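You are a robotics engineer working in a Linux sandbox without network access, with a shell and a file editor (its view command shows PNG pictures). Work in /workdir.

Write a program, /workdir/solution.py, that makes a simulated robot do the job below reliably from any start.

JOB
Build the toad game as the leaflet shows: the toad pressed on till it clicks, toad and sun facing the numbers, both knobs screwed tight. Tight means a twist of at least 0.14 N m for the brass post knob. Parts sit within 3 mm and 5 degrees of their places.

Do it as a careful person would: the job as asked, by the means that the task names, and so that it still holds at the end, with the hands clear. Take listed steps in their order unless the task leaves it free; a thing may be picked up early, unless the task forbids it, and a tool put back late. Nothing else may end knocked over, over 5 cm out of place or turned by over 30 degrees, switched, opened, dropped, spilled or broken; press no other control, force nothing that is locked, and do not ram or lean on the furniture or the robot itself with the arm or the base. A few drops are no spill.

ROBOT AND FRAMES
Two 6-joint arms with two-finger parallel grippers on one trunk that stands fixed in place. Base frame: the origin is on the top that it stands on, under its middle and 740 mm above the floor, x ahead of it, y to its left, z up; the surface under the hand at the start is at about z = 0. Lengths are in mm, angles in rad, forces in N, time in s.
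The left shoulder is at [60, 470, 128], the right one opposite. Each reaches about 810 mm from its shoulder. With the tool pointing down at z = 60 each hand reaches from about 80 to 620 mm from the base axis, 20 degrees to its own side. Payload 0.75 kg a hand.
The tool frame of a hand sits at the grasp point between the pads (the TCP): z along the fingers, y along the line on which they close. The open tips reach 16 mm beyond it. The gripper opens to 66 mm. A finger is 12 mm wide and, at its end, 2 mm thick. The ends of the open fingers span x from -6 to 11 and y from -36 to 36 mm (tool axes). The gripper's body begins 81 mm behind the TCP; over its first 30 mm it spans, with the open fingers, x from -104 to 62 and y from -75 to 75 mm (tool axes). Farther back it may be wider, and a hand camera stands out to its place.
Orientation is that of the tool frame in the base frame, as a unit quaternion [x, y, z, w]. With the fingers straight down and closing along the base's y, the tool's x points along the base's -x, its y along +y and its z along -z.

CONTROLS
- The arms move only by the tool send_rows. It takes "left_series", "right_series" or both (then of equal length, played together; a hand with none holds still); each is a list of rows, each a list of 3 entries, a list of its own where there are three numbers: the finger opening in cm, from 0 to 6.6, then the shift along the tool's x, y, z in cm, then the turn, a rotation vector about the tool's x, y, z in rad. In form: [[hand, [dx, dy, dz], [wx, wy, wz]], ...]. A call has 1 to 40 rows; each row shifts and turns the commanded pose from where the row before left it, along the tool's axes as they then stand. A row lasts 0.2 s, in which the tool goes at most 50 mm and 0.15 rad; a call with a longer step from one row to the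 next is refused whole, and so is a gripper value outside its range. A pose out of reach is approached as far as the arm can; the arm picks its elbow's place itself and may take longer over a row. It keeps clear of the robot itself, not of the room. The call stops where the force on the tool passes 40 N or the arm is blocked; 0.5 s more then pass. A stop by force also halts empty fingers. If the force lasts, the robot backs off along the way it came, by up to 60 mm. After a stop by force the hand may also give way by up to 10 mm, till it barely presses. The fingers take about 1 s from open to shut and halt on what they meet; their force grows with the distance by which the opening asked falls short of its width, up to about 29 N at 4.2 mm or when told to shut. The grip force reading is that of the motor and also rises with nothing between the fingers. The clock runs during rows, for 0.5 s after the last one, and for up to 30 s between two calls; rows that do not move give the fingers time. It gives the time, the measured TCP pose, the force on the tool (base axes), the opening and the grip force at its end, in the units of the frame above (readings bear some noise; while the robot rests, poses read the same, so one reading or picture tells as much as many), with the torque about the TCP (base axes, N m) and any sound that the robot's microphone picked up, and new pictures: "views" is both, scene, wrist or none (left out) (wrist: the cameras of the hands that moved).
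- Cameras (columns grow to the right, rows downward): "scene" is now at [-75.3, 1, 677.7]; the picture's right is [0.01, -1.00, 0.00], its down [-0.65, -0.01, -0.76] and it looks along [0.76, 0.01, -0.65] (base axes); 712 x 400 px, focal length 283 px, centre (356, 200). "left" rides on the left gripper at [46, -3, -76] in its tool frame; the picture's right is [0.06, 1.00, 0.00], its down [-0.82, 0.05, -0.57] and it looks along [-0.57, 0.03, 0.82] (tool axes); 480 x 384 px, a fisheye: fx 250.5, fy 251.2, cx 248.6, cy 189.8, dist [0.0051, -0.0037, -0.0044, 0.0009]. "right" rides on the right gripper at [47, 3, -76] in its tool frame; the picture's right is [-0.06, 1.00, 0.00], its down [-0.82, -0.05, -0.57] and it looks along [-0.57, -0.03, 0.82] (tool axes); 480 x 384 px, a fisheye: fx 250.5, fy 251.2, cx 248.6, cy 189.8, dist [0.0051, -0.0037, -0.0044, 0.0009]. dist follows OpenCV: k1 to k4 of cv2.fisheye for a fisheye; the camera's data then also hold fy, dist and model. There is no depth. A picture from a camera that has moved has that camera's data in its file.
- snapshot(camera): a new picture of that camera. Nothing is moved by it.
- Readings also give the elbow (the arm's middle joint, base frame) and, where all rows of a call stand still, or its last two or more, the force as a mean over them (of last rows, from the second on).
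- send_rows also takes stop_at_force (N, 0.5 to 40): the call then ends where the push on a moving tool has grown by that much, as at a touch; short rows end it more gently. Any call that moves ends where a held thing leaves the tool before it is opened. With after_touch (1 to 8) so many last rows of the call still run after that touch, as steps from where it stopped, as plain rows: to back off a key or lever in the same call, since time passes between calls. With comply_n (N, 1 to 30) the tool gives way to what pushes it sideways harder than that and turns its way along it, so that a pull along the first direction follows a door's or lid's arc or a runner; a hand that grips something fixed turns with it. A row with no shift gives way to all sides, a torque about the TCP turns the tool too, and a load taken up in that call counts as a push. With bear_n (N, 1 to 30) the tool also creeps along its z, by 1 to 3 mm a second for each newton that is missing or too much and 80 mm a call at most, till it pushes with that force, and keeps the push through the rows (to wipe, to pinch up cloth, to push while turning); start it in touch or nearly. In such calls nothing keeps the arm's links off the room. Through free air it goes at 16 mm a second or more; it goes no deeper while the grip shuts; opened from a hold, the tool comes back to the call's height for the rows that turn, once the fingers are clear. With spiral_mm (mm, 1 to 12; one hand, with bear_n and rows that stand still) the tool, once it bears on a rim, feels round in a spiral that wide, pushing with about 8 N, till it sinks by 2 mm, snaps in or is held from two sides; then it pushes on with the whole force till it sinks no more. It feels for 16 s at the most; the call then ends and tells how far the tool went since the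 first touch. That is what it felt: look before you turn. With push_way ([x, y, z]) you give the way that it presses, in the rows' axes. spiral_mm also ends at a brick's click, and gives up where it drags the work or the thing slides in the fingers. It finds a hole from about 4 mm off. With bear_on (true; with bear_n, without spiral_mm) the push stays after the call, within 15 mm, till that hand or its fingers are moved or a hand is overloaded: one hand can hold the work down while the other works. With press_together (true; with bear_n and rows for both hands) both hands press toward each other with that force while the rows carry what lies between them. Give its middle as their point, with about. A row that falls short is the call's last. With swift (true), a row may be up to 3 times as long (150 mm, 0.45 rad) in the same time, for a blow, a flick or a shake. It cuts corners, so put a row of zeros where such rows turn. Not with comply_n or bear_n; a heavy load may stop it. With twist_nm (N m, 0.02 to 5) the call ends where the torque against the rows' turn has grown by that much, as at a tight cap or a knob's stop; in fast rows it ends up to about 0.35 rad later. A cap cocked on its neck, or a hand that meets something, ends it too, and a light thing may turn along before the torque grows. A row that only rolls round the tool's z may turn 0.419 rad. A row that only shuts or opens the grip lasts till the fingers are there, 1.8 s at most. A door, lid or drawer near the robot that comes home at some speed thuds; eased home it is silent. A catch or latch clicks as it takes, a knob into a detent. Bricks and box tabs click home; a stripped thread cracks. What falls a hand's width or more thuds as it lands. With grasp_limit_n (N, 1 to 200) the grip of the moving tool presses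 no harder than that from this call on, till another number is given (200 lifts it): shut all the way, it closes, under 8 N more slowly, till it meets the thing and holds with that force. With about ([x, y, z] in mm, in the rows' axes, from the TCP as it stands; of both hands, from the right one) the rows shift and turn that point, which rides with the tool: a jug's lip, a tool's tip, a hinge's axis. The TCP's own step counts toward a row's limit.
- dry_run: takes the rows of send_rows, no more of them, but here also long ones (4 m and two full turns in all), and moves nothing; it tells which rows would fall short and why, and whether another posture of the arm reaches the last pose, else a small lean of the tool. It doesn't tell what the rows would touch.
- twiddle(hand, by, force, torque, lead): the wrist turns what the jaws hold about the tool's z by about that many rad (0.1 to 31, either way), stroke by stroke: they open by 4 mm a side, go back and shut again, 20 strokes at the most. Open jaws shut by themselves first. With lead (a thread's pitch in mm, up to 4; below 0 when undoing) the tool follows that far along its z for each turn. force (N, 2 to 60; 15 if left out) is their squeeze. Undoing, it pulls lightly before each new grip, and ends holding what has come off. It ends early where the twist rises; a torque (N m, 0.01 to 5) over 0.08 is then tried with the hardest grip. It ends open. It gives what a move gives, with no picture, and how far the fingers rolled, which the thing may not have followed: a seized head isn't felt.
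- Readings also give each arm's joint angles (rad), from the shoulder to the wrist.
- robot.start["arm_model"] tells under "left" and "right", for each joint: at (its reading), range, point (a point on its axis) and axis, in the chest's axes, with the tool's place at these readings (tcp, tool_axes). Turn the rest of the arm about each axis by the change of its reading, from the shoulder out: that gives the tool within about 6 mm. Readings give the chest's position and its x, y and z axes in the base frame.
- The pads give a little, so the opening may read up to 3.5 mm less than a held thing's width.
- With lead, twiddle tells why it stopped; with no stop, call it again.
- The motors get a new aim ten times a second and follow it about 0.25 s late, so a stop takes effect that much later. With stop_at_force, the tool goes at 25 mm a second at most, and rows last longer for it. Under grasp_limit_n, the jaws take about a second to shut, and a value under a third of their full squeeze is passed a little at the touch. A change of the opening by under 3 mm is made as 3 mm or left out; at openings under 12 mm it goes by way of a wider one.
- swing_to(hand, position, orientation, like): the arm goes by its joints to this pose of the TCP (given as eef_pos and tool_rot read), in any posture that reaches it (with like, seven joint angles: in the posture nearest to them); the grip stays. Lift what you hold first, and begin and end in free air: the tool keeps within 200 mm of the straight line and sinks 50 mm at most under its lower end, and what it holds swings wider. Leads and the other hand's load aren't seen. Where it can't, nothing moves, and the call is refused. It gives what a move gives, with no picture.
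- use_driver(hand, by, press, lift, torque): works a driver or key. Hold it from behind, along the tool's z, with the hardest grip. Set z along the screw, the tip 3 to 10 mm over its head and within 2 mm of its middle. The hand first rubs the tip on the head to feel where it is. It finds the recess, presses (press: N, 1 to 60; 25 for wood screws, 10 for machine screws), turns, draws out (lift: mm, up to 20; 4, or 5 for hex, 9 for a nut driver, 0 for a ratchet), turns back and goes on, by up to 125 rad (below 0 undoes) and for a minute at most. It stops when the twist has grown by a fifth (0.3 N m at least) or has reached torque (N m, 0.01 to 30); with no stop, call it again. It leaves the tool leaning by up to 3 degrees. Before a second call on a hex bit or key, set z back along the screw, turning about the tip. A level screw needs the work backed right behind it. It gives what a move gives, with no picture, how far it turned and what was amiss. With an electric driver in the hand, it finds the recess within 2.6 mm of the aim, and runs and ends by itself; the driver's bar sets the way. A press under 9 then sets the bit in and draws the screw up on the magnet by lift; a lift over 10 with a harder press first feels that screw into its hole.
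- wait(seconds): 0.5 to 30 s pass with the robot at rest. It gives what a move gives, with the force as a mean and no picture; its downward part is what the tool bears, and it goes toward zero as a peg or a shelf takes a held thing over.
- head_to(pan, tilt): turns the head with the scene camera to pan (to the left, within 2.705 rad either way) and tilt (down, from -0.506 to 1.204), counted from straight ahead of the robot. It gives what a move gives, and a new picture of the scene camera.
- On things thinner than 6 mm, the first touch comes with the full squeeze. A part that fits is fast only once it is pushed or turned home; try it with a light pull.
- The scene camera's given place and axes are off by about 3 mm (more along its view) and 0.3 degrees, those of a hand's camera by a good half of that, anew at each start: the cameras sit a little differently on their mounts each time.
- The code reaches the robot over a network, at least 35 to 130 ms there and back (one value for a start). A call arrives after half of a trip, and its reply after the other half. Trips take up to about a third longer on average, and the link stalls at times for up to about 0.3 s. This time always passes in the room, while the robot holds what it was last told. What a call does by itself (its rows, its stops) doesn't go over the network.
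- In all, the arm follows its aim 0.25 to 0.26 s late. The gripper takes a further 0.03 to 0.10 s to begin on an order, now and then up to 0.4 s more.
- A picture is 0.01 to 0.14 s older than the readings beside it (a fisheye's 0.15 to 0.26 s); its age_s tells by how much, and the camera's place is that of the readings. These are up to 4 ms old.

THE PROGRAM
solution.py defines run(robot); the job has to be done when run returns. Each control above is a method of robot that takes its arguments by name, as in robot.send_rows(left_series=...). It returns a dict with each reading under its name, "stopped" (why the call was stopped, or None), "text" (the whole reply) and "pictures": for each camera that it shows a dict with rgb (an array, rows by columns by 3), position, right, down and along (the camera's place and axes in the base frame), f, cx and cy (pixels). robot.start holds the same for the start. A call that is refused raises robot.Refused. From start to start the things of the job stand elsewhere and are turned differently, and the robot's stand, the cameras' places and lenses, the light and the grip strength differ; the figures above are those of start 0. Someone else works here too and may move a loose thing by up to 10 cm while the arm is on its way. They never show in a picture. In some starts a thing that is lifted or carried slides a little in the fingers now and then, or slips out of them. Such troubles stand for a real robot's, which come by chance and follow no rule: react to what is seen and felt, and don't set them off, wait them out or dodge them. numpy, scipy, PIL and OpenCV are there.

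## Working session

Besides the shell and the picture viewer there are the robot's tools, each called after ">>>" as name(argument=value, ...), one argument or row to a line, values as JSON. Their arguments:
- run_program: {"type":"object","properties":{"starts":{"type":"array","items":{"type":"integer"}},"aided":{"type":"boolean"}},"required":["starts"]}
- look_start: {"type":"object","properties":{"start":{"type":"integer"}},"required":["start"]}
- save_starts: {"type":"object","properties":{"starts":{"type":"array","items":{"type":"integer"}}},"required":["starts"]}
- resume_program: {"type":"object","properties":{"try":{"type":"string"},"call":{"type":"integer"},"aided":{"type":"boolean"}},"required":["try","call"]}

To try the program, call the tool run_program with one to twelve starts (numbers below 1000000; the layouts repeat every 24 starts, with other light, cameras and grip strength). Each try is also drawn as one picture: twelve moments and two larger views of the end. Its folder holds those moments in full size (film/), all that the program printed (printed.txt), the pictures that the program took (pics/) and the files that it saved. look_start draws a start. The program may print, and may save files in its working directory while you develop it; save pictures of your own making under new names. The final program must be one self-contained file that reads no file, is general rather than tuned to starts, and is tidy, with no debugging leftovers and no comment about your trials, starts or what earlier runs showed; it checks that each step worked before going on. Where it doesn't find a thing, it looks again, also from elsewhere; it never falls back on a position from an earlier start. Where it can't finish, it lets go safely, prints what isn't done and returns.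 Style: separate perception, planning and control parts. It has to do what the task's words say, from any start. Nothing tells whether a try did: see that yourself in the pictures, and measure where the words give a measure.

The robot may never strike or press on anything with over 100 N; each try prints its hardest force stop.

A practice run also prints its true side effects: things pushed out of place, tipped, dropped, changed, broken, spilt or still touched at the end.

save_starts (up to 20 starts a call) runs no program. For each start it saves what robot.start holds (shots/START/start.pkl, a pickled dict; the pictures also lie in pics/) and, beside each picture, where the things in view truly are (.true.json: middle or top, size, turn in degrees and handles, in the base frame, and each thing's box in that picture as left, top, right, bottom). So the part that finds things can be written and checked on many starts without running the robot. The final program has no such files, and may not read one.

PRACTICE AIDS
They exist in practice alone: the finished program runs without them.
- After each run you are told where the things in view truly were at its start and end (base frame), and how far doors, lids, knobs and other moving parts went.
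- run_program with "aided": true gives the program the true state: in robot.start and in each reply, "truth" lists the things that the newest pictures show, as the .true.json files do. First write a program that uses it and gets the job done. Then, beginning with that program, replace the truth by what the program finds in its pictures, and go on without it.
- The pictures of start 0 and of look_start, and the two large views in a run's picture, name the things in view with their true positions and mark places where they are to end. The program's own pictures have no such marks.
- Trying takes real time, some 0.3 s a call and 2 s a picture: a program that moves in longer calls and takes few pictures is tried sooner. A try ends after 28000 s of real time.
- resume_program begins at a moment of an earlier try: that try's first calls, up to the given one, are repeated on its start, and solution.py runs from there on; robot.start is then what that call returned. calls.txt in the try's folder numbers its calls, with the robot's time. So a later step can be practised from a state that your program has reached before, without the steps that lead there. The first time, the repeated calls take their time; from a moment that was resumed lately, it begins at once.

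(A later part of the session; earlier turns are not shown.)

>>> run_program(
  starts=[1013,1014,1015,1016,1017,1018],
)

```text
start 1013: the program ran to its end; ended at 1715 s after 1175 calls; force stops 0; side effects: none; picture: runs/068_start1013/film.png
truly, at the start (base frame, mm): toad game cabinet middle [453.0, 65.0, 59.0], turned 93.0 degrees; cream sun board middle [398.0, 355.0, 58.0], turned 90.0 degrees; red side board middle [444.0, 355.0, 32.0], turned 90.0 degrees; red side board middle [490.0, 355.0, 32.0], turned 90.0 degrees; pale divider middle [536.0, 355.0, 28.0], turned 90.0 degrees; pale divider middle [582.0, 355.0, 28.0], turned 90.0 degrees; green deck middle [447.0, -244.0, 40.0], turned 90.0 degrees; yellow paddle wheel middle [582.0, -292.0, 16.0], turned -94.0 degrees; chrome bridge middle [635.0, 295.0, 23.0], turned 90.0 degrees; chrome bridge middle [678.0, 381.0, 22.0], turned 144.0 degrees; brass toad middle [596.0, -162.0, 34.0], turned 90.0 degrees; brass post knob middle [638.0, -403.0, 9.0], turned 88.0 degrees; brass post knob middle [498.0, -403.0, 9.0], turned 123.0 degrees; toad game leaflet middle [211.0, 11.0, 133.0], turned 92.0 degrees; grey parts tray middle [497.0, -244.0, 12.0], turned 90.0 degrees; grey parts tray middle [520.0, 355.0, 10.0], turned 90.0 degrees
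truly, at the end (base frame, mm): toad game cabinet middle [432.0, 56.0, 59.0], turned 92.0 degrees; cream sun board middle [333.0, 52.0, 119.0], turned 92.0 degrees; red side board middle [428.0, 179.0, 93.0], turned -178.0 degrees; red side board middle [435.0, -66.0, 93.0], turned 2.0 degrees; pale divider middle [432.0, 91.0, 33.0], turned -178.0 degrees; green deck middle [433.0, 57.0, 75.0], turned 92.0 degrees; yellow paddle wheel middle [478.0, 58.0, 84.0], turned -88.0 degrees; chrome bridge middle [476.0, 128.0, 84.0], turned 92.0 degrees; chrome bridge middle [480.0, -12.0, 84.0], turned 92.0 degrees; brass toad middle [407.0, 56.0, 95.0], turned 91.0 degrees; brass post knob middle [327.0, 177.0, 115.0], turned -2.0 degrees; brass post knob middle [336.0, -71.0, 115.0], turned 113.0 degrees; grey parts tray middle [520.0, 355.0, 10.0], turned 90.0 degrees; grey parts tray middle [497.0, -244.0, 12.0], turned 90.0 degrees
Built in: divider.
Built in: divider.
Built in: deck.
The toad has clicked.
Built in: toad.
Built in: wheel.
Built in: bridge.
Built in: bridge.
Built in: sun board.
Built in: side board.
Built in: side board.
The knob stands a twist of 0.25 N m.
The knob stands a twist of 0.23 N m.
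Built in: knob.
The knob stands a twist of 0.28 N m.
The knob stands a twist of 0.29 N m.
Built in: knob.
The toad game is built.

start 1014: the program ran to its end; ended at 1742 s after 1296 calls; force stops 0; side effects: none; picture: runs/068_start1014/film.png
truly, at the start (base frame, mm): toad game cabinet middle [471.0, 68.0, 59.0], turned 12.0 degrees; cream sun board middle [398.0, 355.0, 58.0], turned 90.0 degrees; red side board middle [444.0, 355.0, 32.0], turned 90.0 degrees; red side board middle [490.0, 355.0, 32.0], turned 90.0 degrees; pale divider middle [536.0, 355.0, 28.0], turned 90.0 degrees; pale divider middle [582.0, 355.0, 28.0], turned 90.0 degrees; green deck middle [467.0, -234.0, 40.0], turned 88.0 degrees; yellow paddle wheel middle [615.0, -269.0, 16.0], turned -78.0 degrees; chrome bridge middle [635.0, 295.0, 23.0], turned 90.0 degrees; chrome bridge middle [676.0, 433.0, 22.0], turned -132.0 degrees; brass toad middle [618.0, -156.0, 34.0], turned 88.0 degrees; brass post knob middle [584.0, -337.0, 14.0], turned 88.0 degrees; brass post knob middle [593.0, -401.0, 9.0], turned 84.0 degrees; toad game leaflet middle [191.0, 23.0, 133.0], turned 88.0 degrees; grey parts tray middle [520.0, 355.0, 10.0], turned 90.0 degrees; grey parts tray middle [517.0, -235.0, 12.0], turned 88.0 degrees
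truly, at the end (base frame, mm): toad game cabinet middle [424.0, 62.0, 59.0], turned 91.0 degrees; cream sun board middle [325.0, 61.0, 119.0], turned 91.0 degrees; red side board middle [423.0, 184.0, 93.0], turned 1.0 degrees; red side board middle [425.0, -60.0, 93.0], turned 1.0 degrees; pale divider middle [425.0, 97.0, 33.0], turned 1.0 degrees; green deck middle [425.0, 61.0, 75.0], turned 91.0 degrees; yellow paddle wheel middle [470.0, 62.0, 84.0], turned -90.0 degrees; chrome bridge middle [469.0, 131.0, 84.0], turned 91.0 degrees; chrome bridge middle [471.0, -9.0, 84.0], turned 90.0 degrees; brass toad middle [399.0, 61.0, 95.0], turned 91.0 degrees; brass post knob middle [322.0, 185.0, 115.0], turned 56.0 degrees; brass post knob middle [325.0, -64.0, 115.0], turned 15.0 degrees; grey parts tray middle [516.0, 364.0, 10.0], turned 89.0 degrees; grey parts tray middle [526.0, -243.0, 12.0], turned 90.0 degrees
Built in: divider.
Built in: divider.
Built in: deck.
The toad has clicked.
Built in: toad.
Built in: wheel.
Built in: bridge.
Built in: bridge.
Built in: sun board.
Built in: side board.
Built in: side board.
The knob stands a twist of 0.27 N m.
The knob stands a twist of 0.25 N m.
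Built in: knob.
The knob stands a twist of 0.26 N m.
The knob stands a twist of 0.26 N m.
Built in: knob.
The toad game is built.

start 1015: the program ran to its end; ended at 2314 s after 1597 calls; force stops 0; side effects: none; picture: runs/068_start1015/film.png
truly, at the start (base frame, mm): toad game cabinet middle [555.0, -2.0, 59.0], turned 160.0 degrees; cream sun board middle [398.0, 305.0, 58.0], turned 90.0 degrees; red side board middle [444.0, 305.0, 32.0], turned 90.0 degrees; red side board middle [490.0, 305.0, 32.0], turned 90.0 degrees; pale divider middle [536.0, 305.0, 28.0], turned 90.0 degrees; pale divider middle [582.0, 305.0, 28.0], turned 90.0 degrees; green deck middle [456.0, -281.0, 40.0], turned 90.0 degrees; yellow paddle wheel middle [632.0, -341.0, 16.0], turned -59.0 degrees; chrome bridge middle [635.0, 245.0, 23.0], turned 90.0 degrees; chrome bridge middle [681.0, 400.0, 18.0], turned -90.0 degrees; brass toad middle [605.0, -199.0, 34.0], turned 90.0 degrees; brass post knob middle [576.0, -381.0, 14.0], turned 90.0 degrees; brass post knob middle [517.0, -442.0, 9.0], turned 95.0 degrees; toad game leaflet middle [201.0, -95.0, 133.0], turned 94.0 degrees; grey parts tray middle [506.0, -281.0, 12.0], turned 90.0 degrees
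truly, at the end (base frame, mm): toad game cabinet middle [422.0, 11.0, 59.0], turned 90.0 degrees; cream sun board middle [324.0, 10.0, 119.0], turned 90.0 degrees; red side board middle [423.0, 133.0, 93.0], turned 0.0 degrees; red side board middle [423.0, -110.0, 93.0], turned 0.0 degrees; green deck middle [423.0, 12.0, 75.0], turned 90.0 degrees; yellow paddle wheel middle [469.0, 12.0, 84.0], turned 90.0 degrees; chrome bridge middle [468.0, 82.0, 84.0], turned 90.0 degrees; chrome bridge middle [469.0, -58.0, 84.0], turned -90.0 degrees; brass toad middle [397.0, 12.0, 95.0], turned 90.0 degrees; brass post knob middle [322.0, 135.0, 115.0], turned 36.0 degrees; brass post knob middle [322.0, -114.0, 115.0], turned -166.0 degrees; grey parts tray middle [523.0, 321.0, 10.0], turned 89.0 degrees; grey parts tray middle [505.0, -287.0, 12.0], turned 91.0 degrees; toad game leaflet middle [201.0, -95.0, 133.0], turned 94.0 degrees
Built in: divider.
Built in: divider.
Built in: deck.
Trouble: the knob sits askew in the hand.
Trouble: the toad slipped out of the right hand.
The toad has clicked.
Built in: toad.
Built in: wheel.
Built in: bridge.
Built in: bridge.
Built in: sun board.
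Built in: side board.
Built in: side board.
Trouble: the knob slipped out of the left hand.
The knob stands a twist of 0.25 N m.
The knob stands a twist of 0.24 N m.
Built in: knob.
The knob stands a twist of 0.23 N m.
The knob stands a twist of 0.29 N m.
Built in: knob.
The toad game is built.

start 1016: the program ran to its end; ended at 1821 s after 1258 calls; force stops 0; side effects: none; picture: runs/068_start1016/film.png
truly, at the start (base frame, mm): toad game cabinet middle [452.0, -42.0, 59.0], turned -159.0 degrees; cream sun board middle [348.0, 255.0, 58.0], turned 90.0 degrees; red side board middle [394.0, 255.0, 32.0], turned 90.0 degrees; red side board middle [440.0, 255.0, 32.0], turned 90.0 degrees; pale divider middle [486.0, 255.0, 28.0], turned 90.0 degrees; pale divider middle [532.0, 255.0, 28.0], turned 90.0 degrees; green deck middle [420.0, -345.0, 40.0], turned 90.0 degrees; yellow paddle wheel middle [585.0, -323.0, 16.0], turned 151.0 degrees; chrome bridge middle [585.0, 195.0, 23.0], turned 90.0 degrees; chrome bridge middle [628.0, 336.0, 22.0], turned -37.0 degrees; brass toad middle [569.0, -263.0, 34.0], turned 90.0 degrees; brass post knob middle [497.0, -503.0, 9.0], turned -28.0 degrees; brass post knob middle [585.0, -410.0, 14.0], turned 90.0 degrees; toad game leaflet middle [163.0, -29.0, 133.0], turned 90.0 degrees; grey parts tray middle [470.0, 255.0, 10.0], turned 90.0 degrees; grey parts tray middle [470.0, -345.0, 12.0], turned 90.0 degrees
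truly, at the end (base frame, mm): toad game cabinet middle [425.0, -47.0, 59.0], turned 89.0 degrees; cream sun board middle [325.0, -45.0, 119.0], turned 89.0 degrees; red side board middle [422.0, -169.0, 93.0], turned -1.0 degrees; red side board middle [428.0, 75.0, 93.0], turned 179.0 degrees; green deck middle [425.0, -47.0, 75.0], turned 89.0 degrees; yellow paddle wheel middle [470.0, -48.0, 84.0], turned -92.0 degrees; chrome bridge middle [469.0, -118.0, 84.0], turned 89.0 degrees; chrome bridge middle [473.0, 22.0, 84.0], turned -91.0 degrees; brass toad middle [399.0, -46.0, 95.0], turned 89.0 degrees; brass post knob middle [321.0, -169.0, 115.0], turned -30.0 degrees; brass post knob middle [327.0, 80.0, 115.0], turned -110.0 degrees; grey parts tray middle [469.0, -349.0, 12.0], turned 91.0 degrees; grey parts tray middle [470.0, 258.0, 10.0], turned 90.0 degrees
Built in: divider.
Built in: divider.
Built in: deck.
Trouble: the toad did not click.
Trouble: the toad did not click.
The toad has clicked.
Built in: toad.
Built in: wheel.
Built in: bridge.
Built in: bridge.
Built in: sun board.
Built in: side board.
Built in: side board.
The knob stands a twist of 0.25 N m.
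The knob stands a twist of 0.29 N m.
Built in: knob.
The knob stands a twist of 0.26 N m.
The knob stands a twist of 0.24 N m.
Built in: knob.
The toad game is built.

start 1017: the program ran to its end; ended at 1980 s after 1491 calls; force stops 1, the hardest at 40 N; side effects: none; picture: runs/068_start1017/film.png
truly, at the start (base frame, mm): toad game cabinet middle [480.0, 73.0, 59.0], turned -178.0 degrees; cream sun board middle [405.0, 382.0, 58.0], turned 86.0 degrees; red side board middle [451.0, 378.0, 32.0], turned 86.0 degrees; red side board middle [497.0, 375.0, 32.0], turned 86.0 degrees; pale divider middle [543.0, 371.0, 28.0], turned 86.0 degrees; pale divider middle [589.0, 367.0, 28.0], turned 86.0 degrees; green deck middle [494.0, -232.0, 40.0], turned 87.0 degrees; yellow paddle wheel middle [639.0, -240.0, 16.0], turned 87.0 degrees; chrome bridge middle [637.0, 304.0, 23.0], turned 86.0 degrees; chrome bridge middle [643.0, 450.0, 23.0], turned -124.0 degrees; brass toad middle [647.0, -158.0, 34.0], turned 87.0 degrees; brass post knob middle [637.0, -400.0, 9.0], turned -13.0 degrees; brass post knob middle [465.0, -403.0, 9.0], turned -165.0 degrees
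truly, at the end (base frame, mm): toad game cabinet middle [427.0, 67.0, 59.0], turned 91.0 degrees; cream sun board middle [329.0, 67.0, 119.0], turned 91.0 degrees; red side board middle [426.0, 190.0, 93.0], turned 1.0 degrees; red side board middle [428.0, -54.0, 93.0], turned 1.0 degrees; pale divider middle [427.0, 103.0, 33.0], turned 1.0 degrees; green deck middle [428.0, 68.0, 75.0], turned 91.0 degrees; yellow paddle wheel middle [473.0, 68.0, 84.0], turned 91.0 degrees; chrome bridge middle [474.0, -1.0, 84.0], turned 91.0 degrees; chrome bridge middle [473.0, 139.0, 84.0], turned 90.0 degrees; brass toad middle [402.0, 68.0, 95.0], turned 91.0 degrees; brass post knob middle [326.0, 191.0, 115.0], turned -8.0 degrees; brass post knob middle [328.0, -58.0, 115.0], turned -60.0 degrees; grey parts tray middle [528.0, 392.0, 10.0], turned 89.0 degrees; grey parts tray middle [544.0, -235.0, 12.0], turned 87.0 degrees
Built in: divider.
Trouble: the divider does not sit in its place.
Trouble: the left arm was stopped on its way.
Built in: divider.
Built in: deck.
The toad has clicked.
Built in: toad.
Built in: wheel.
Built in: bridge.
Built in: bridge.
Built in: sun board.
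Built in: side board.
Built in: side board.
The knob stands a twist of 0.30 N m.
The knob stands a twist of 0.25 N m.
Built in: knob.
The knob stands a twist of 0.21 N m.
The knob stands a twist of 0.25 N m.
Built in: knob.
The toad game is built.

start 1018: the program ran to its end; ended at 1745 s after 1301 calls; force stops 0; side effects: none; picture: runs/068_start1018/film.png
truly, at the start (base frame, mm): toad game cabinet middle [471.0, 37.0, 59.0], turned 177.0 degrees; cream sun board middle [413.0, 345.0, 58.0], turned 84.0 degrees; red side board middle [458.0, 340.0, 32.0], turned 84.0 degrees; red side board middle [504.0, 335.0, 32.0], turned 84.0 degrees; pale divider middle [550.0, 330.0, 28.0], turned 84.0 degrees; pale divider middle [595.0, 325.0, 28.0], turned 84.0 degrees; green deck middle [446.0, -231.0, 40.0], turned 88.0 degrees; yellow paddle wheel middle [594.0, -278.0, 16.0], turned -179.0 degrees; chrome bridge middle [641.0, 259.0, 23.0], turned 84.0 degrees; chrome bridge middle [678.0, 342.0, 22.0], turned -24.0 degrees; brass toad middle [598.0, -154.0, 34.0], turned 88.0 degrees; brass post knob middle [613.0, -404.0, 9.0], turned 81.0 degrees; brass post knob middle [560.0, -404.0, 9.0], turned 16.0 degrees; toad game leaflet middle [200.0, 82.0, 133.0], turned 94.0 degrees; grey parts tray middle [496.0, -233.0, 12.0], turned 88.0 degrees; grey parts tray middle [534.0, 332.0, 10.0], turned 84.0 degrees
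truly, at the end (base frame, mm): toad game cabinet middle [423.0, 52.0, 59.0], turned 90.0 degrees; cream sun board middle [324.0, 52.0, 119.0], turned 90.0 degrees; red side board middle [422.0, 174.0, 93.0], turned -180.0 degrees; red side board middle [423.0, -69.0, 93.0], turned 0.0 degrees; green deck middle [424.0, 53.0, 75.0], turned 90.0 degrees; yellow paddle wheel middle [469.0, 54.0, 84.0], turned -90.0 degrees; chrome bridge middle [469.0, -17.0, 84.0], turned 91.0 degrees; chrome bridge middle [469.0, 122.0, 84.0], turned -90.0 degrees; brass toad middle [398.0, 52.0, 95.0], turned 89.0 degrees; brass post knob middle [322.0, 176.0, 115.0], turned 27.0 degrees; brass post knob middle [323.0, -73.0, 115.0], turned 149.0 degrees; grey parts tray middle [544.0, 350.0, 10.0], turned 82.0 degrees; grey parts tray middle [490.0, -253.0, 12.0], turned 89.0 degrees; toad game leaflet middle [200.0, 81.0, 133.0], turned 94.0 degrees
Built in: divider.
Built in: divider.
Built in: deck.
The toad has clicked.
Built in: toad.
Built in: wheel.
Built in: bridge.
Built in: bridge.
Built in: sun board.
Built in: side board.
Built in: side board.
The knob stands a twist of 0.21 N m.
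The knob stands a twist of 0.25 N m.
Built in: knob.
The knob stands a twist of 0.24 N m.
The knob stands a twist of 0.24 N m.
Built in: knob.
The toad game is built.
```

```bash
cd /workdir && cat /tmp/chk.py && ls runs/068_start1017 && cat > /tmp/t68.txt <<'EOF'
1013: toad game cabinet middle [432.0, 56.0, 59.0], turned 92.0 degrees; cream sun board middle [333.0, 52.0, 119.0], turned 92.0 degrees; red side board middle [428.0, 179.0, 93.0], turned -178.0 degrees; red side board middle [435.0, -66.0, 93.0], turned 2.0 degrees; pale divider middle [432.0, 91.0, 33.0], turned -178.0 degrees; green deck middle [433.0, 57.0, 75.0], turned 92.0 degrees; yellow paddle wheel middle [478.0, 58.0, 84.0], turned -88.0 degrees; chrome bridge middle [476.0, 128.0, 84.0], turned 92.0 degrees; chrome bridge middle [480.0, -12.0, 84.0], turned 92.0 degrees; brass toad middle [407.0, 56.0, 95.0], turned 91.0 degrees; brass post knob middle [327.0, 177.0, 115.0], turned -2.0 degrees; brass post knob middle [336.0, -71.0, 115.0], turned 113.0 degrees
1014: toad game cabinet middle [424.0, 62.0, 59.0], turned 91.0 degrees; cream sun board middle [325.0, 61.0, 119.0], turned 91.0 degrees; red side board middle [423.0, 184.0, 93.0], turned 1.0 degrees; red side board middle [425.0, -60.0, 93.0], turned 1.0 degrees; pale divider middle [425.0, 97.0, 33.0], turned 1.0 degrees; green deck middle [425.0, 61.0, 75.0], turned 91.0 degrees; yellow paddle wheel middle [470.0, 62.0, 84.0], turned -90.0 degrees; chrome bridge middle [469.0, 131.0, 84.0], turned 91.0 degrees; chrome bridge middle [471.0, -9.0, 84.0], turned 90.0 degrees; brass toad middle [399.0, 61.0, 95.0], turned 91.0 degrees; brass post knob middle [322.0, 185.0, 115.0], turned 56.0 degrees; brass post knob middle [325.0, -64.0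, 115.0], turned 15.0 degrees
1015: toad game cabinet middle [422.0, 11.0, 59.0], turned 90.0 degrees; cream sun board middle [324.0, 10.0, 119.0], turned 90.0 degrees; red side board middle [423.0, 133.0, 93.0], turned 0.0 degrees; red side board middle [423.0, -110.0, 93.0], turned 0.0 degrees; green deck middle [423.0, 12.0, 75.0], turned 90.0 degrees; yellow paddle wheel middle [469.0, 12.0, 84.0], turned 90.0 degrees; chrome bridge middle [468.0, 82.0, 84.0], turned 90.0 degrees; chrome bridge middle [469.0, -58.0, 84.0], turned -90.0 degrees; brass toad middle [397.0, 12.0, 95.0], turned 90.0 degrees; brass post knob middle [322.0, 135.0, 115.0], turned 36.0 degrees; brass post knob middle [322.0, -114.0, 115.0], turned -166.0 degrees
1016: toad game cabinet middle [425.0, -47.0, 59.0], turned 89.0 degrees; cream sun board middle [325.0, -45.0, 119.0], turned 89.0 degrees; red side board middle [422.0, -169.0, 93.0], turned -1.0 degrees; red side board middle [428.0, 75.0, 93.0], turned 179.0 degrees; green deck middle [425.0, -47.0, 75.0], turned 89.0 degrees; yellow paddle wheel middle [470.0, -48.0, 84.0], turned -92.0 degrees; chrome bridge middle [469.0, -118.0, 84.0], turned 89.0 degrees; chrome bridge middle [473.0, 22.0, 84.0], turned -91.0 degrees; brass toad middle [399.0, -46.0, 95.0], turned 89.0 degrees; brass post knob middle [321.0, -169.0, 115.0], turned -30.0 degrees; brass post knob middle [327.0, 80.0, 115.0], turned -110.0 degrees
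1017: toad game cabinet middle [427.0, 67.0, 59.0], turned 91.0 degrees; cream sun board middle [329.0, 67.0, 119.0], turned 91.0 degrees; red side board middle [426.0, 190.0, 93.0], turned 1.0 degrees; red side board middle [428.0, -54.0, 93.0], turned 1.0 degrees; pale divider middle [427.0, 103.0, 33.0], turned 1.0 degrees; green deck middle [428.0, 68.0, 75.0], turned 91.0 degrees; yellow paddle wheel middle [473.0, 68.0, 84.0], turned 91.0 degrees; chrome bridge middle [474.0, -1.0, 84.0], turned 91.0 degrees; chrome bridge middle [473.0, 139.0, 84.0], turned 90.0 degrees; brass toad middle [402.0, 68.0, 95.0], turned 91.0 degrees; brass post knob middle [326.0, 191.0, 115.0], turned -8.0 degrees; brass post knob middle [328.0, -58.0, 115.0], turned -60.0 degrees
1018: toad game cabinet middle [423.0, 52.0, 59.0], turned 90.0 degrees; cream sun board middle [324.0, 52.0, 119.0], turned 90.0 degrees; red side board middle [422.0, 174.0, 93.0], turned -180.0 degrees; red side board middle [423.0, -69.0, 93.0], turned 0.0 degrees; green deck middle [424.0, 53.0, 75.0], turned 90.0 degrees; yellow paddle wheel middle [469.0, 54.0, 84.0], turned -90.0 degrees; chrome bridge middle [469.0, -17.0, 84.0], turned 91.0 degrees; chrome bridge middle [469.0, 122.0, 84.0], turned -90.0 degrees; brass toad middle [398.0, 52.0, 95.0], turned 89.0 degrees; brass post knob middle [322.0, 176.0, 115.0], turned 27.0 degrees; brass post knob middle [323.0, -73.0, 115.0], turned 149.0 degrees
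EOF
python3 /tmp/chk.py /tmp/t68.txt
```

```text
import re,sys,math,numpy as np
# true end lines -> misses from the places, in the cabinet's frame (mm, degrees)
PL={'cream sun board':[(0,99,119,0,360)],'red side board':[(122,0,93,90,180),(-122,0,93,90,180)],'pale divider':[(35,0,33,90,180),(-35,0,33,90,180)],
    'green deck':[(0,0,75,0,360)],'yellow paddle wheel':[(0,-45,84,0,180)],'chrome bridge':[(70,-45,84,0,180),(-70,-45,84,0,180)],
    'brass toad':[(0,26.3,95,0,360)],'brass post knob':[(124.6,101,115,0,0),(-124.6,101,115,0,0)]}
for line in open(sys.argv[1]):
    if ':' not in line: continue
    n,rest=line.split(':',1)
    items=[(m[0].strip(),np.array(eval(m[1])),float(m[2])) for m in re.findall(r'([a-z ]+) middle (\[[^\]]*\]), turned (-?[\d.]+)',rest)]
    c=next(i for i in items if 'cabinet' in i[0]); kn=[i[1] for i in items if 'knob' in i[0]]
    a=math.radians(c[2]); R=np.array([[math.cos(a),math.sin(a)],[-math.sin(a),math.cos(a)]]); worst=(0,''); wa=(0,''); cnt={}
    for k,p,t in items:
        if k in PL:
            l=np.r_[R@(p-c[1])[:2],p[2]]; cnt[k.split()[-1]]=cnt.get(k.split()[-1],0)+1
            d,pl=min((np.linalg.norm(l-q[:3]),q) for q in PL[k]); da=abs((t-c[2]-pl[3]+pl[4]/2)%pl[4]-pl[4]/2) if pl[4] else 0
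            worst=max(worst,(round(d,1),k)); wa=max(wa,(da,k))
    print(n,'worst mm',worst,'worst deg',wa,cnt)
calls.txt
film
film.png
pics
printed.txt
solution.py
1013 worst mm (np.float64(1.6), 'brass toad') worst deg (1.0, 'brass toad') {'board': 3, 'divider': 1, 'deck': 1, 'wheel': 1, 'bridge': 2, 'toad': 1, 'knob': 2}
1014 worst mm (np.float64(2.2), 'chrome bridge') worst deg (1.0, 'yellow paddle wheel') {'board': 3, 'divider': 1, 'deck': 1, 'wheel': 1, 'bridge': 2, 'toad': 1, 'knob': 2}
1015 worst mm (np.float64(2.2), 'yellow paddle wheel') worst deg (0.0, 'yellow paddle wheel') {'board': 3, 'deck': 1, 'wheel': 1, 'bridge': 2, 'toad': 1, 'knob': 2}
1016 worst mm (np.float64(1.8), 'chrome bridge') worst deg (1.0, 'yellow paddle wheel') {'board': 3, 'deck': 1, 'wheel': 1, 'bridge': 2, 'toad': 1, 'knob': 2}
1017 worst mm (np.float64(2.5), 'chrome bridge') worst deg (1.0, 'chrome bridge') {'board': 3, 'divider': 1, 'deck': 1, 'wheel': 1, 'bridge': 2, 'toad': 1, 'knob': 2}
1018 worst mm (np.float64(2.2), 'yellow paddle wheel') worst deg (1.0, 'chrome bridge') {'board': 3, 'deck': 1, 'wheel': 1, 'bridge': 2, 'toad': 1, 'knob': 2}
```

View /workdir/runs/068_start1017/film.png

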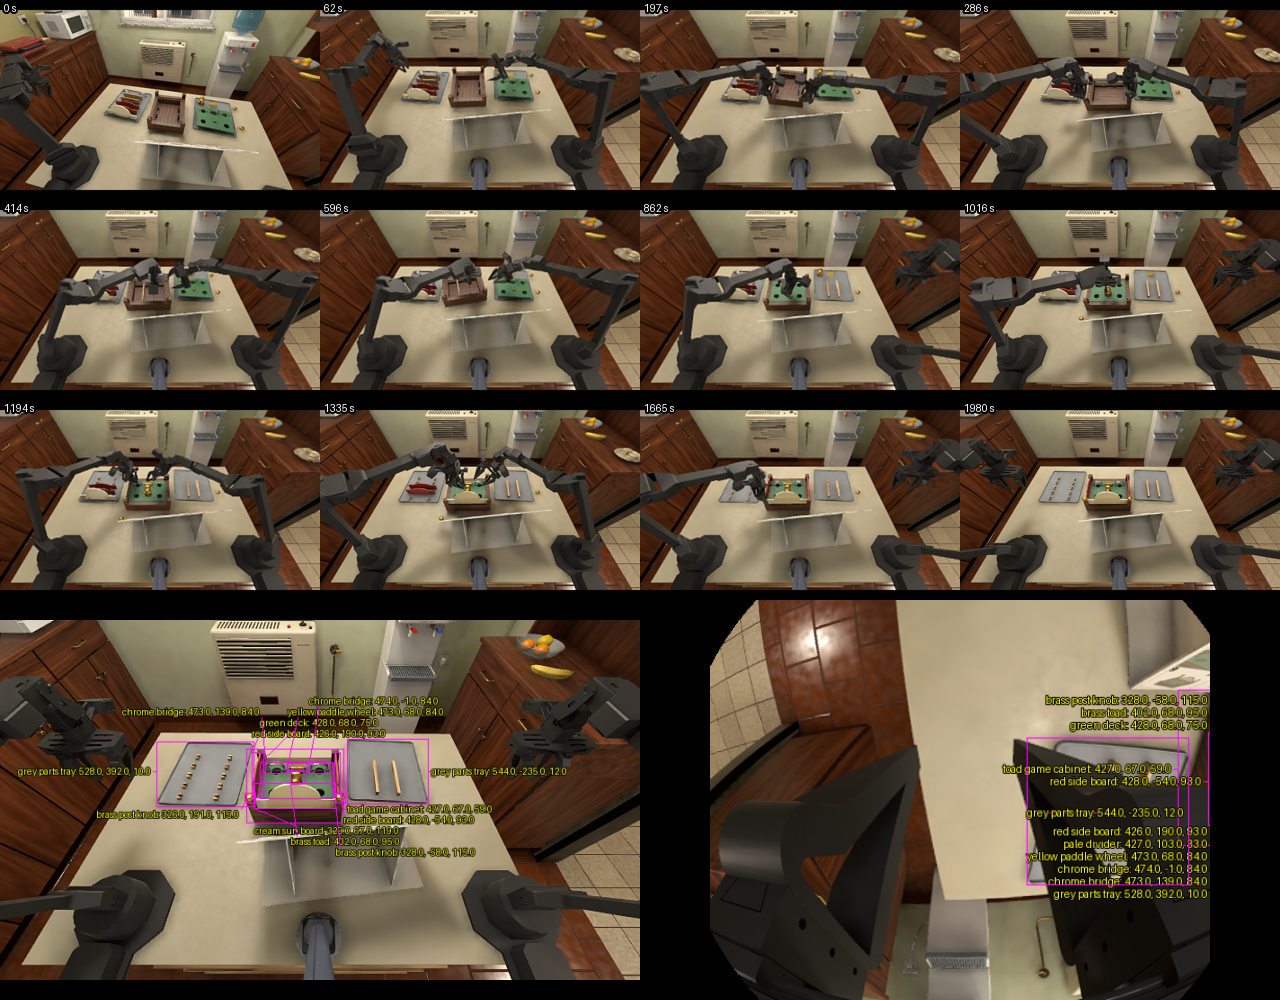

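```bash
cd /workdir && cat /tmp/pm.py; for s in 1013 1014 1015 1016 1017 1018; do echo $s $(ls runs/068_start$s/pics | grep scene.png | sed 's/_scene.png//' | tr '\n' ' '); done; sed -n 500,510p runs/068_start1017/calls.txt | cut -c1-200; grep -n -i "stop" runs/068_start1017/calls.txt | head -20 | cut -c1-220
```

```text
import cv2,glob,sys,numpy as np
run=sys.argv[1]; cols=int(sys.argv[2]); w=int(sys.argv[3]); fs=glob.glob(f'/workdir/runs/{run}/pics/*.png'); num=lambda f:int(f.split('/')[-1].split('_')[0])
sel=[]
for a in sys.argv[4:]:
    lo,hi=map(int,a.split('-')) if '-' in a else (int(a),int(a)); sel+=sorted((f for f in fs if lo<=num(f)<=hi),key=num)
ims=[]
for f in sel:
    im=cv2.resize((255*(cv2.imread(f)/255.)**0.8).astype(np.uint8),(w,w*4//5),interpolation=cv2.INTER_AREA); cv2.putText(im,f.split('/')[-1][:-4],(4,16),0,0.55,(0,255,0),2); ims.append(im)
while len(ims)%cols: ims.append(ims[0]*0)
cv2.imwrite('/workdir/view/a.png',np.vstack([np.hstack(ims[i:i+cols]) for i in range(0,len(ims),cols)])); print(len(sel))
1013 000 001 003 058 083 084 1068 194 295 371 437 505 597 654 706 765 828 908
1014 000 001 003 057 088 1010 1172 123 124 215 320 426 492 570 629 685 746 867 923
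1015 000 001 003 060 096 1015 105 1082 1140 1223 1245 139 140 1419 240 335 456 514 531 551 789 905 960
1016 000 001 003 060 096 1018 1167 137 138 241 350 451 515 582 597 610 662 717 818 881 940
1017 000 001 003 059 093 1056 1111 1189 124 1330 151 152 244 354 371 375 513 541 642 705 792 881 941 994
1018 000 001 003 057 062 097 1046 1195 137 138 233 324 516 582 653 717 774 841 903 957
500 671.6 s send_rows
501 672.7 s wait
502 672.7 s snapshot
503 672.8 s snapshot
504 673.8 s swing_to
505 674.6 s swing_to
506 675.7 s send_rows
507 677.5 s send_rows
508 678.6 s wait
509 678.6 s snapshot
510 680.4 s send_rows
```

```bash
cd /workdir && cat > /tmp/dv.py <<'EOF'
import cv2,glob,sys,numpy as np
ims=[]
for a in sys.argv[1:]:
    run,n=a.split(':'); n=int(n); num=lambda f:int(f.split('/')[-1].split('_')[0])
    fs=sorted((f for f in glob.glob(f'/workdir/runs/{run}/pics/*.png') if num(f)<n and 'scene' not in f),key=num)[-2:]
    for f in fs:
        im=(255*(cv2.imread(f)/255.)**0.7).astype(np.uint8); cv2.putText(im,run+' '+f.split('/')[-1][:-4],(4,16),0,0.55,(0,255,0),2); ims.append(im)
cv2.imwrite('/workdir/view/a.png',np.vstack([np.hstack(ims[i:i+4]) for i in range(0,len(ims),4)]))
EOF
python3 /tmp/dv.py 068_start1013:295 068_start1014:320 068_start1015:335 068_start1016:350 068_start1017:513 068_start1018:324 && echo ok
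```

```text
ok
```

View /workdir/view/a.png

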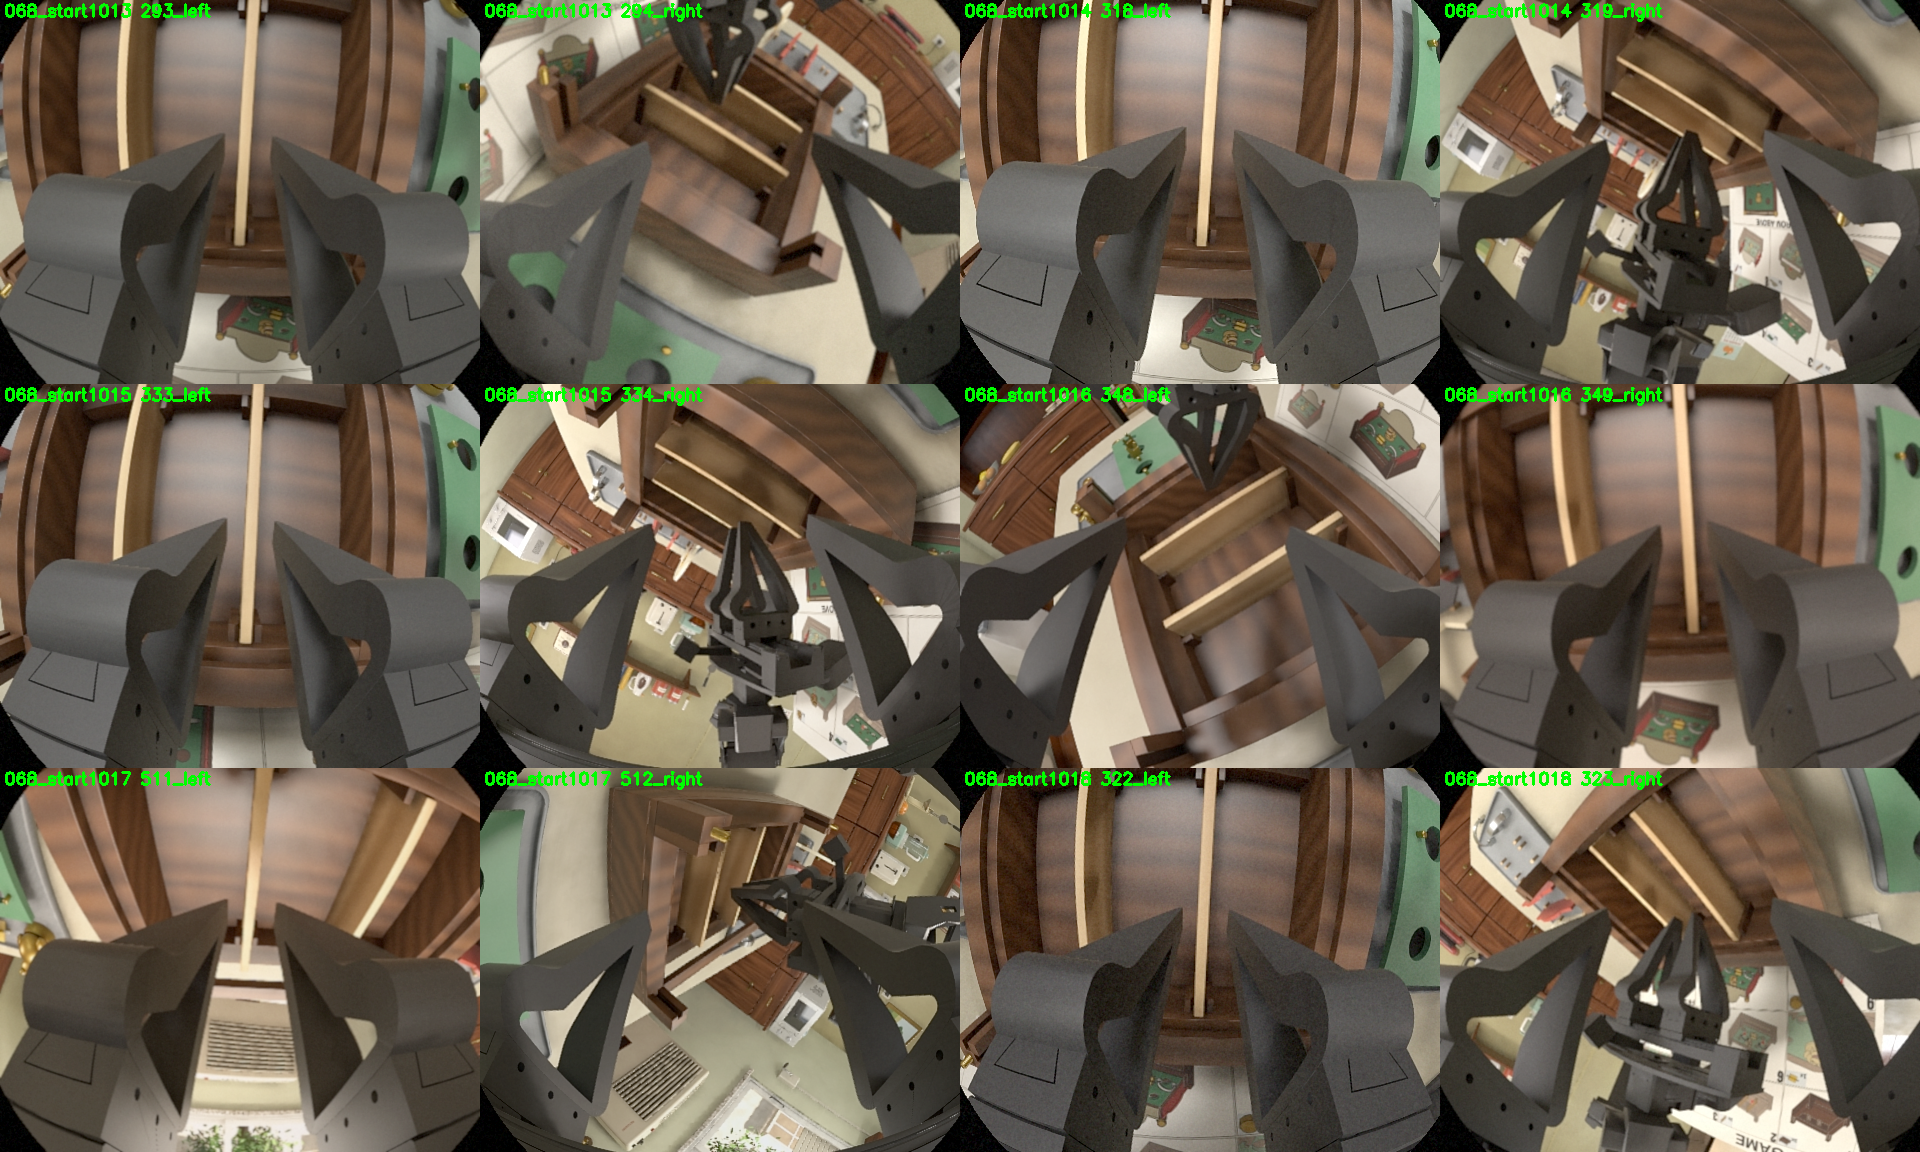

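```bash
cd /workdir && sed -n 335,395p runs/068_start1017/calls.txt | tr '\n' ';' | cut -c1-1800; python3 /tmp/pm.py 068_start1017 5 384 325-400
```

```text
335 484.1 s send_rows;336 485.9 s send_rows;337 487.0 s wait;338 487.1 s snapshot;339 490.0 s send_rows;340 490.8 s swing_to;341 492.6 s send_rows;342 493.6 s wait;343 493.7 s snapshot;344 500.7 s send_rows;345 505.9 s send_rows;346 507.0 s wait;347 507.0 s snapshot;348 512.3 s send_rows;349 513.1 s swing_to;350 514.1 s wait;351 514.2 s snapshot;352 522.2 s send_rows;353 523.3 s wait;354 523.4 s snapshot;355 531.7 s send_rows;356 532.8 s wait;357 532.8 s snapshot;358 537.3 s send_rows;359 538.1 s swing_to;360 538.9 s swing_to;361 539.7 s swing_to;362 540.5 s swing_to;363 541.2 s swing_to;364 542.0 s swing_to;365 543.1 s wait;366 543.1 s snapshot;367 544.2 s wait;368 544.3 s snapshot;369 545.7 s swing_to;370 546.5 s swing_to;371 547.2 s swing_to;372 548.0 s swing_to;373 548.8 s swing_to;374 549.5 s swing_to;375 550.6 s wait;376 550.6 s snapshot;377 551.7 s wait;378 551.8 s snapshot;379 553.6 s send_rows;380 555.0 s send_rows;381 555.8 s swing_to;382 556.6 s swing_to;383 557.6 s wait;384 557.7 s snapshot;385 558.8 s wait;386 558.9 s snapshot;387 560.2 s swing_to;388 561.0 s swing_to;389 561.8 s swing_to;390 562.6 s swing_to;391 563.4 s swing_to;392 564.2 s swing_to;393 564.9 s swing_to;394 566.0 s wait;395 566.1 s snapshot;
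19
```

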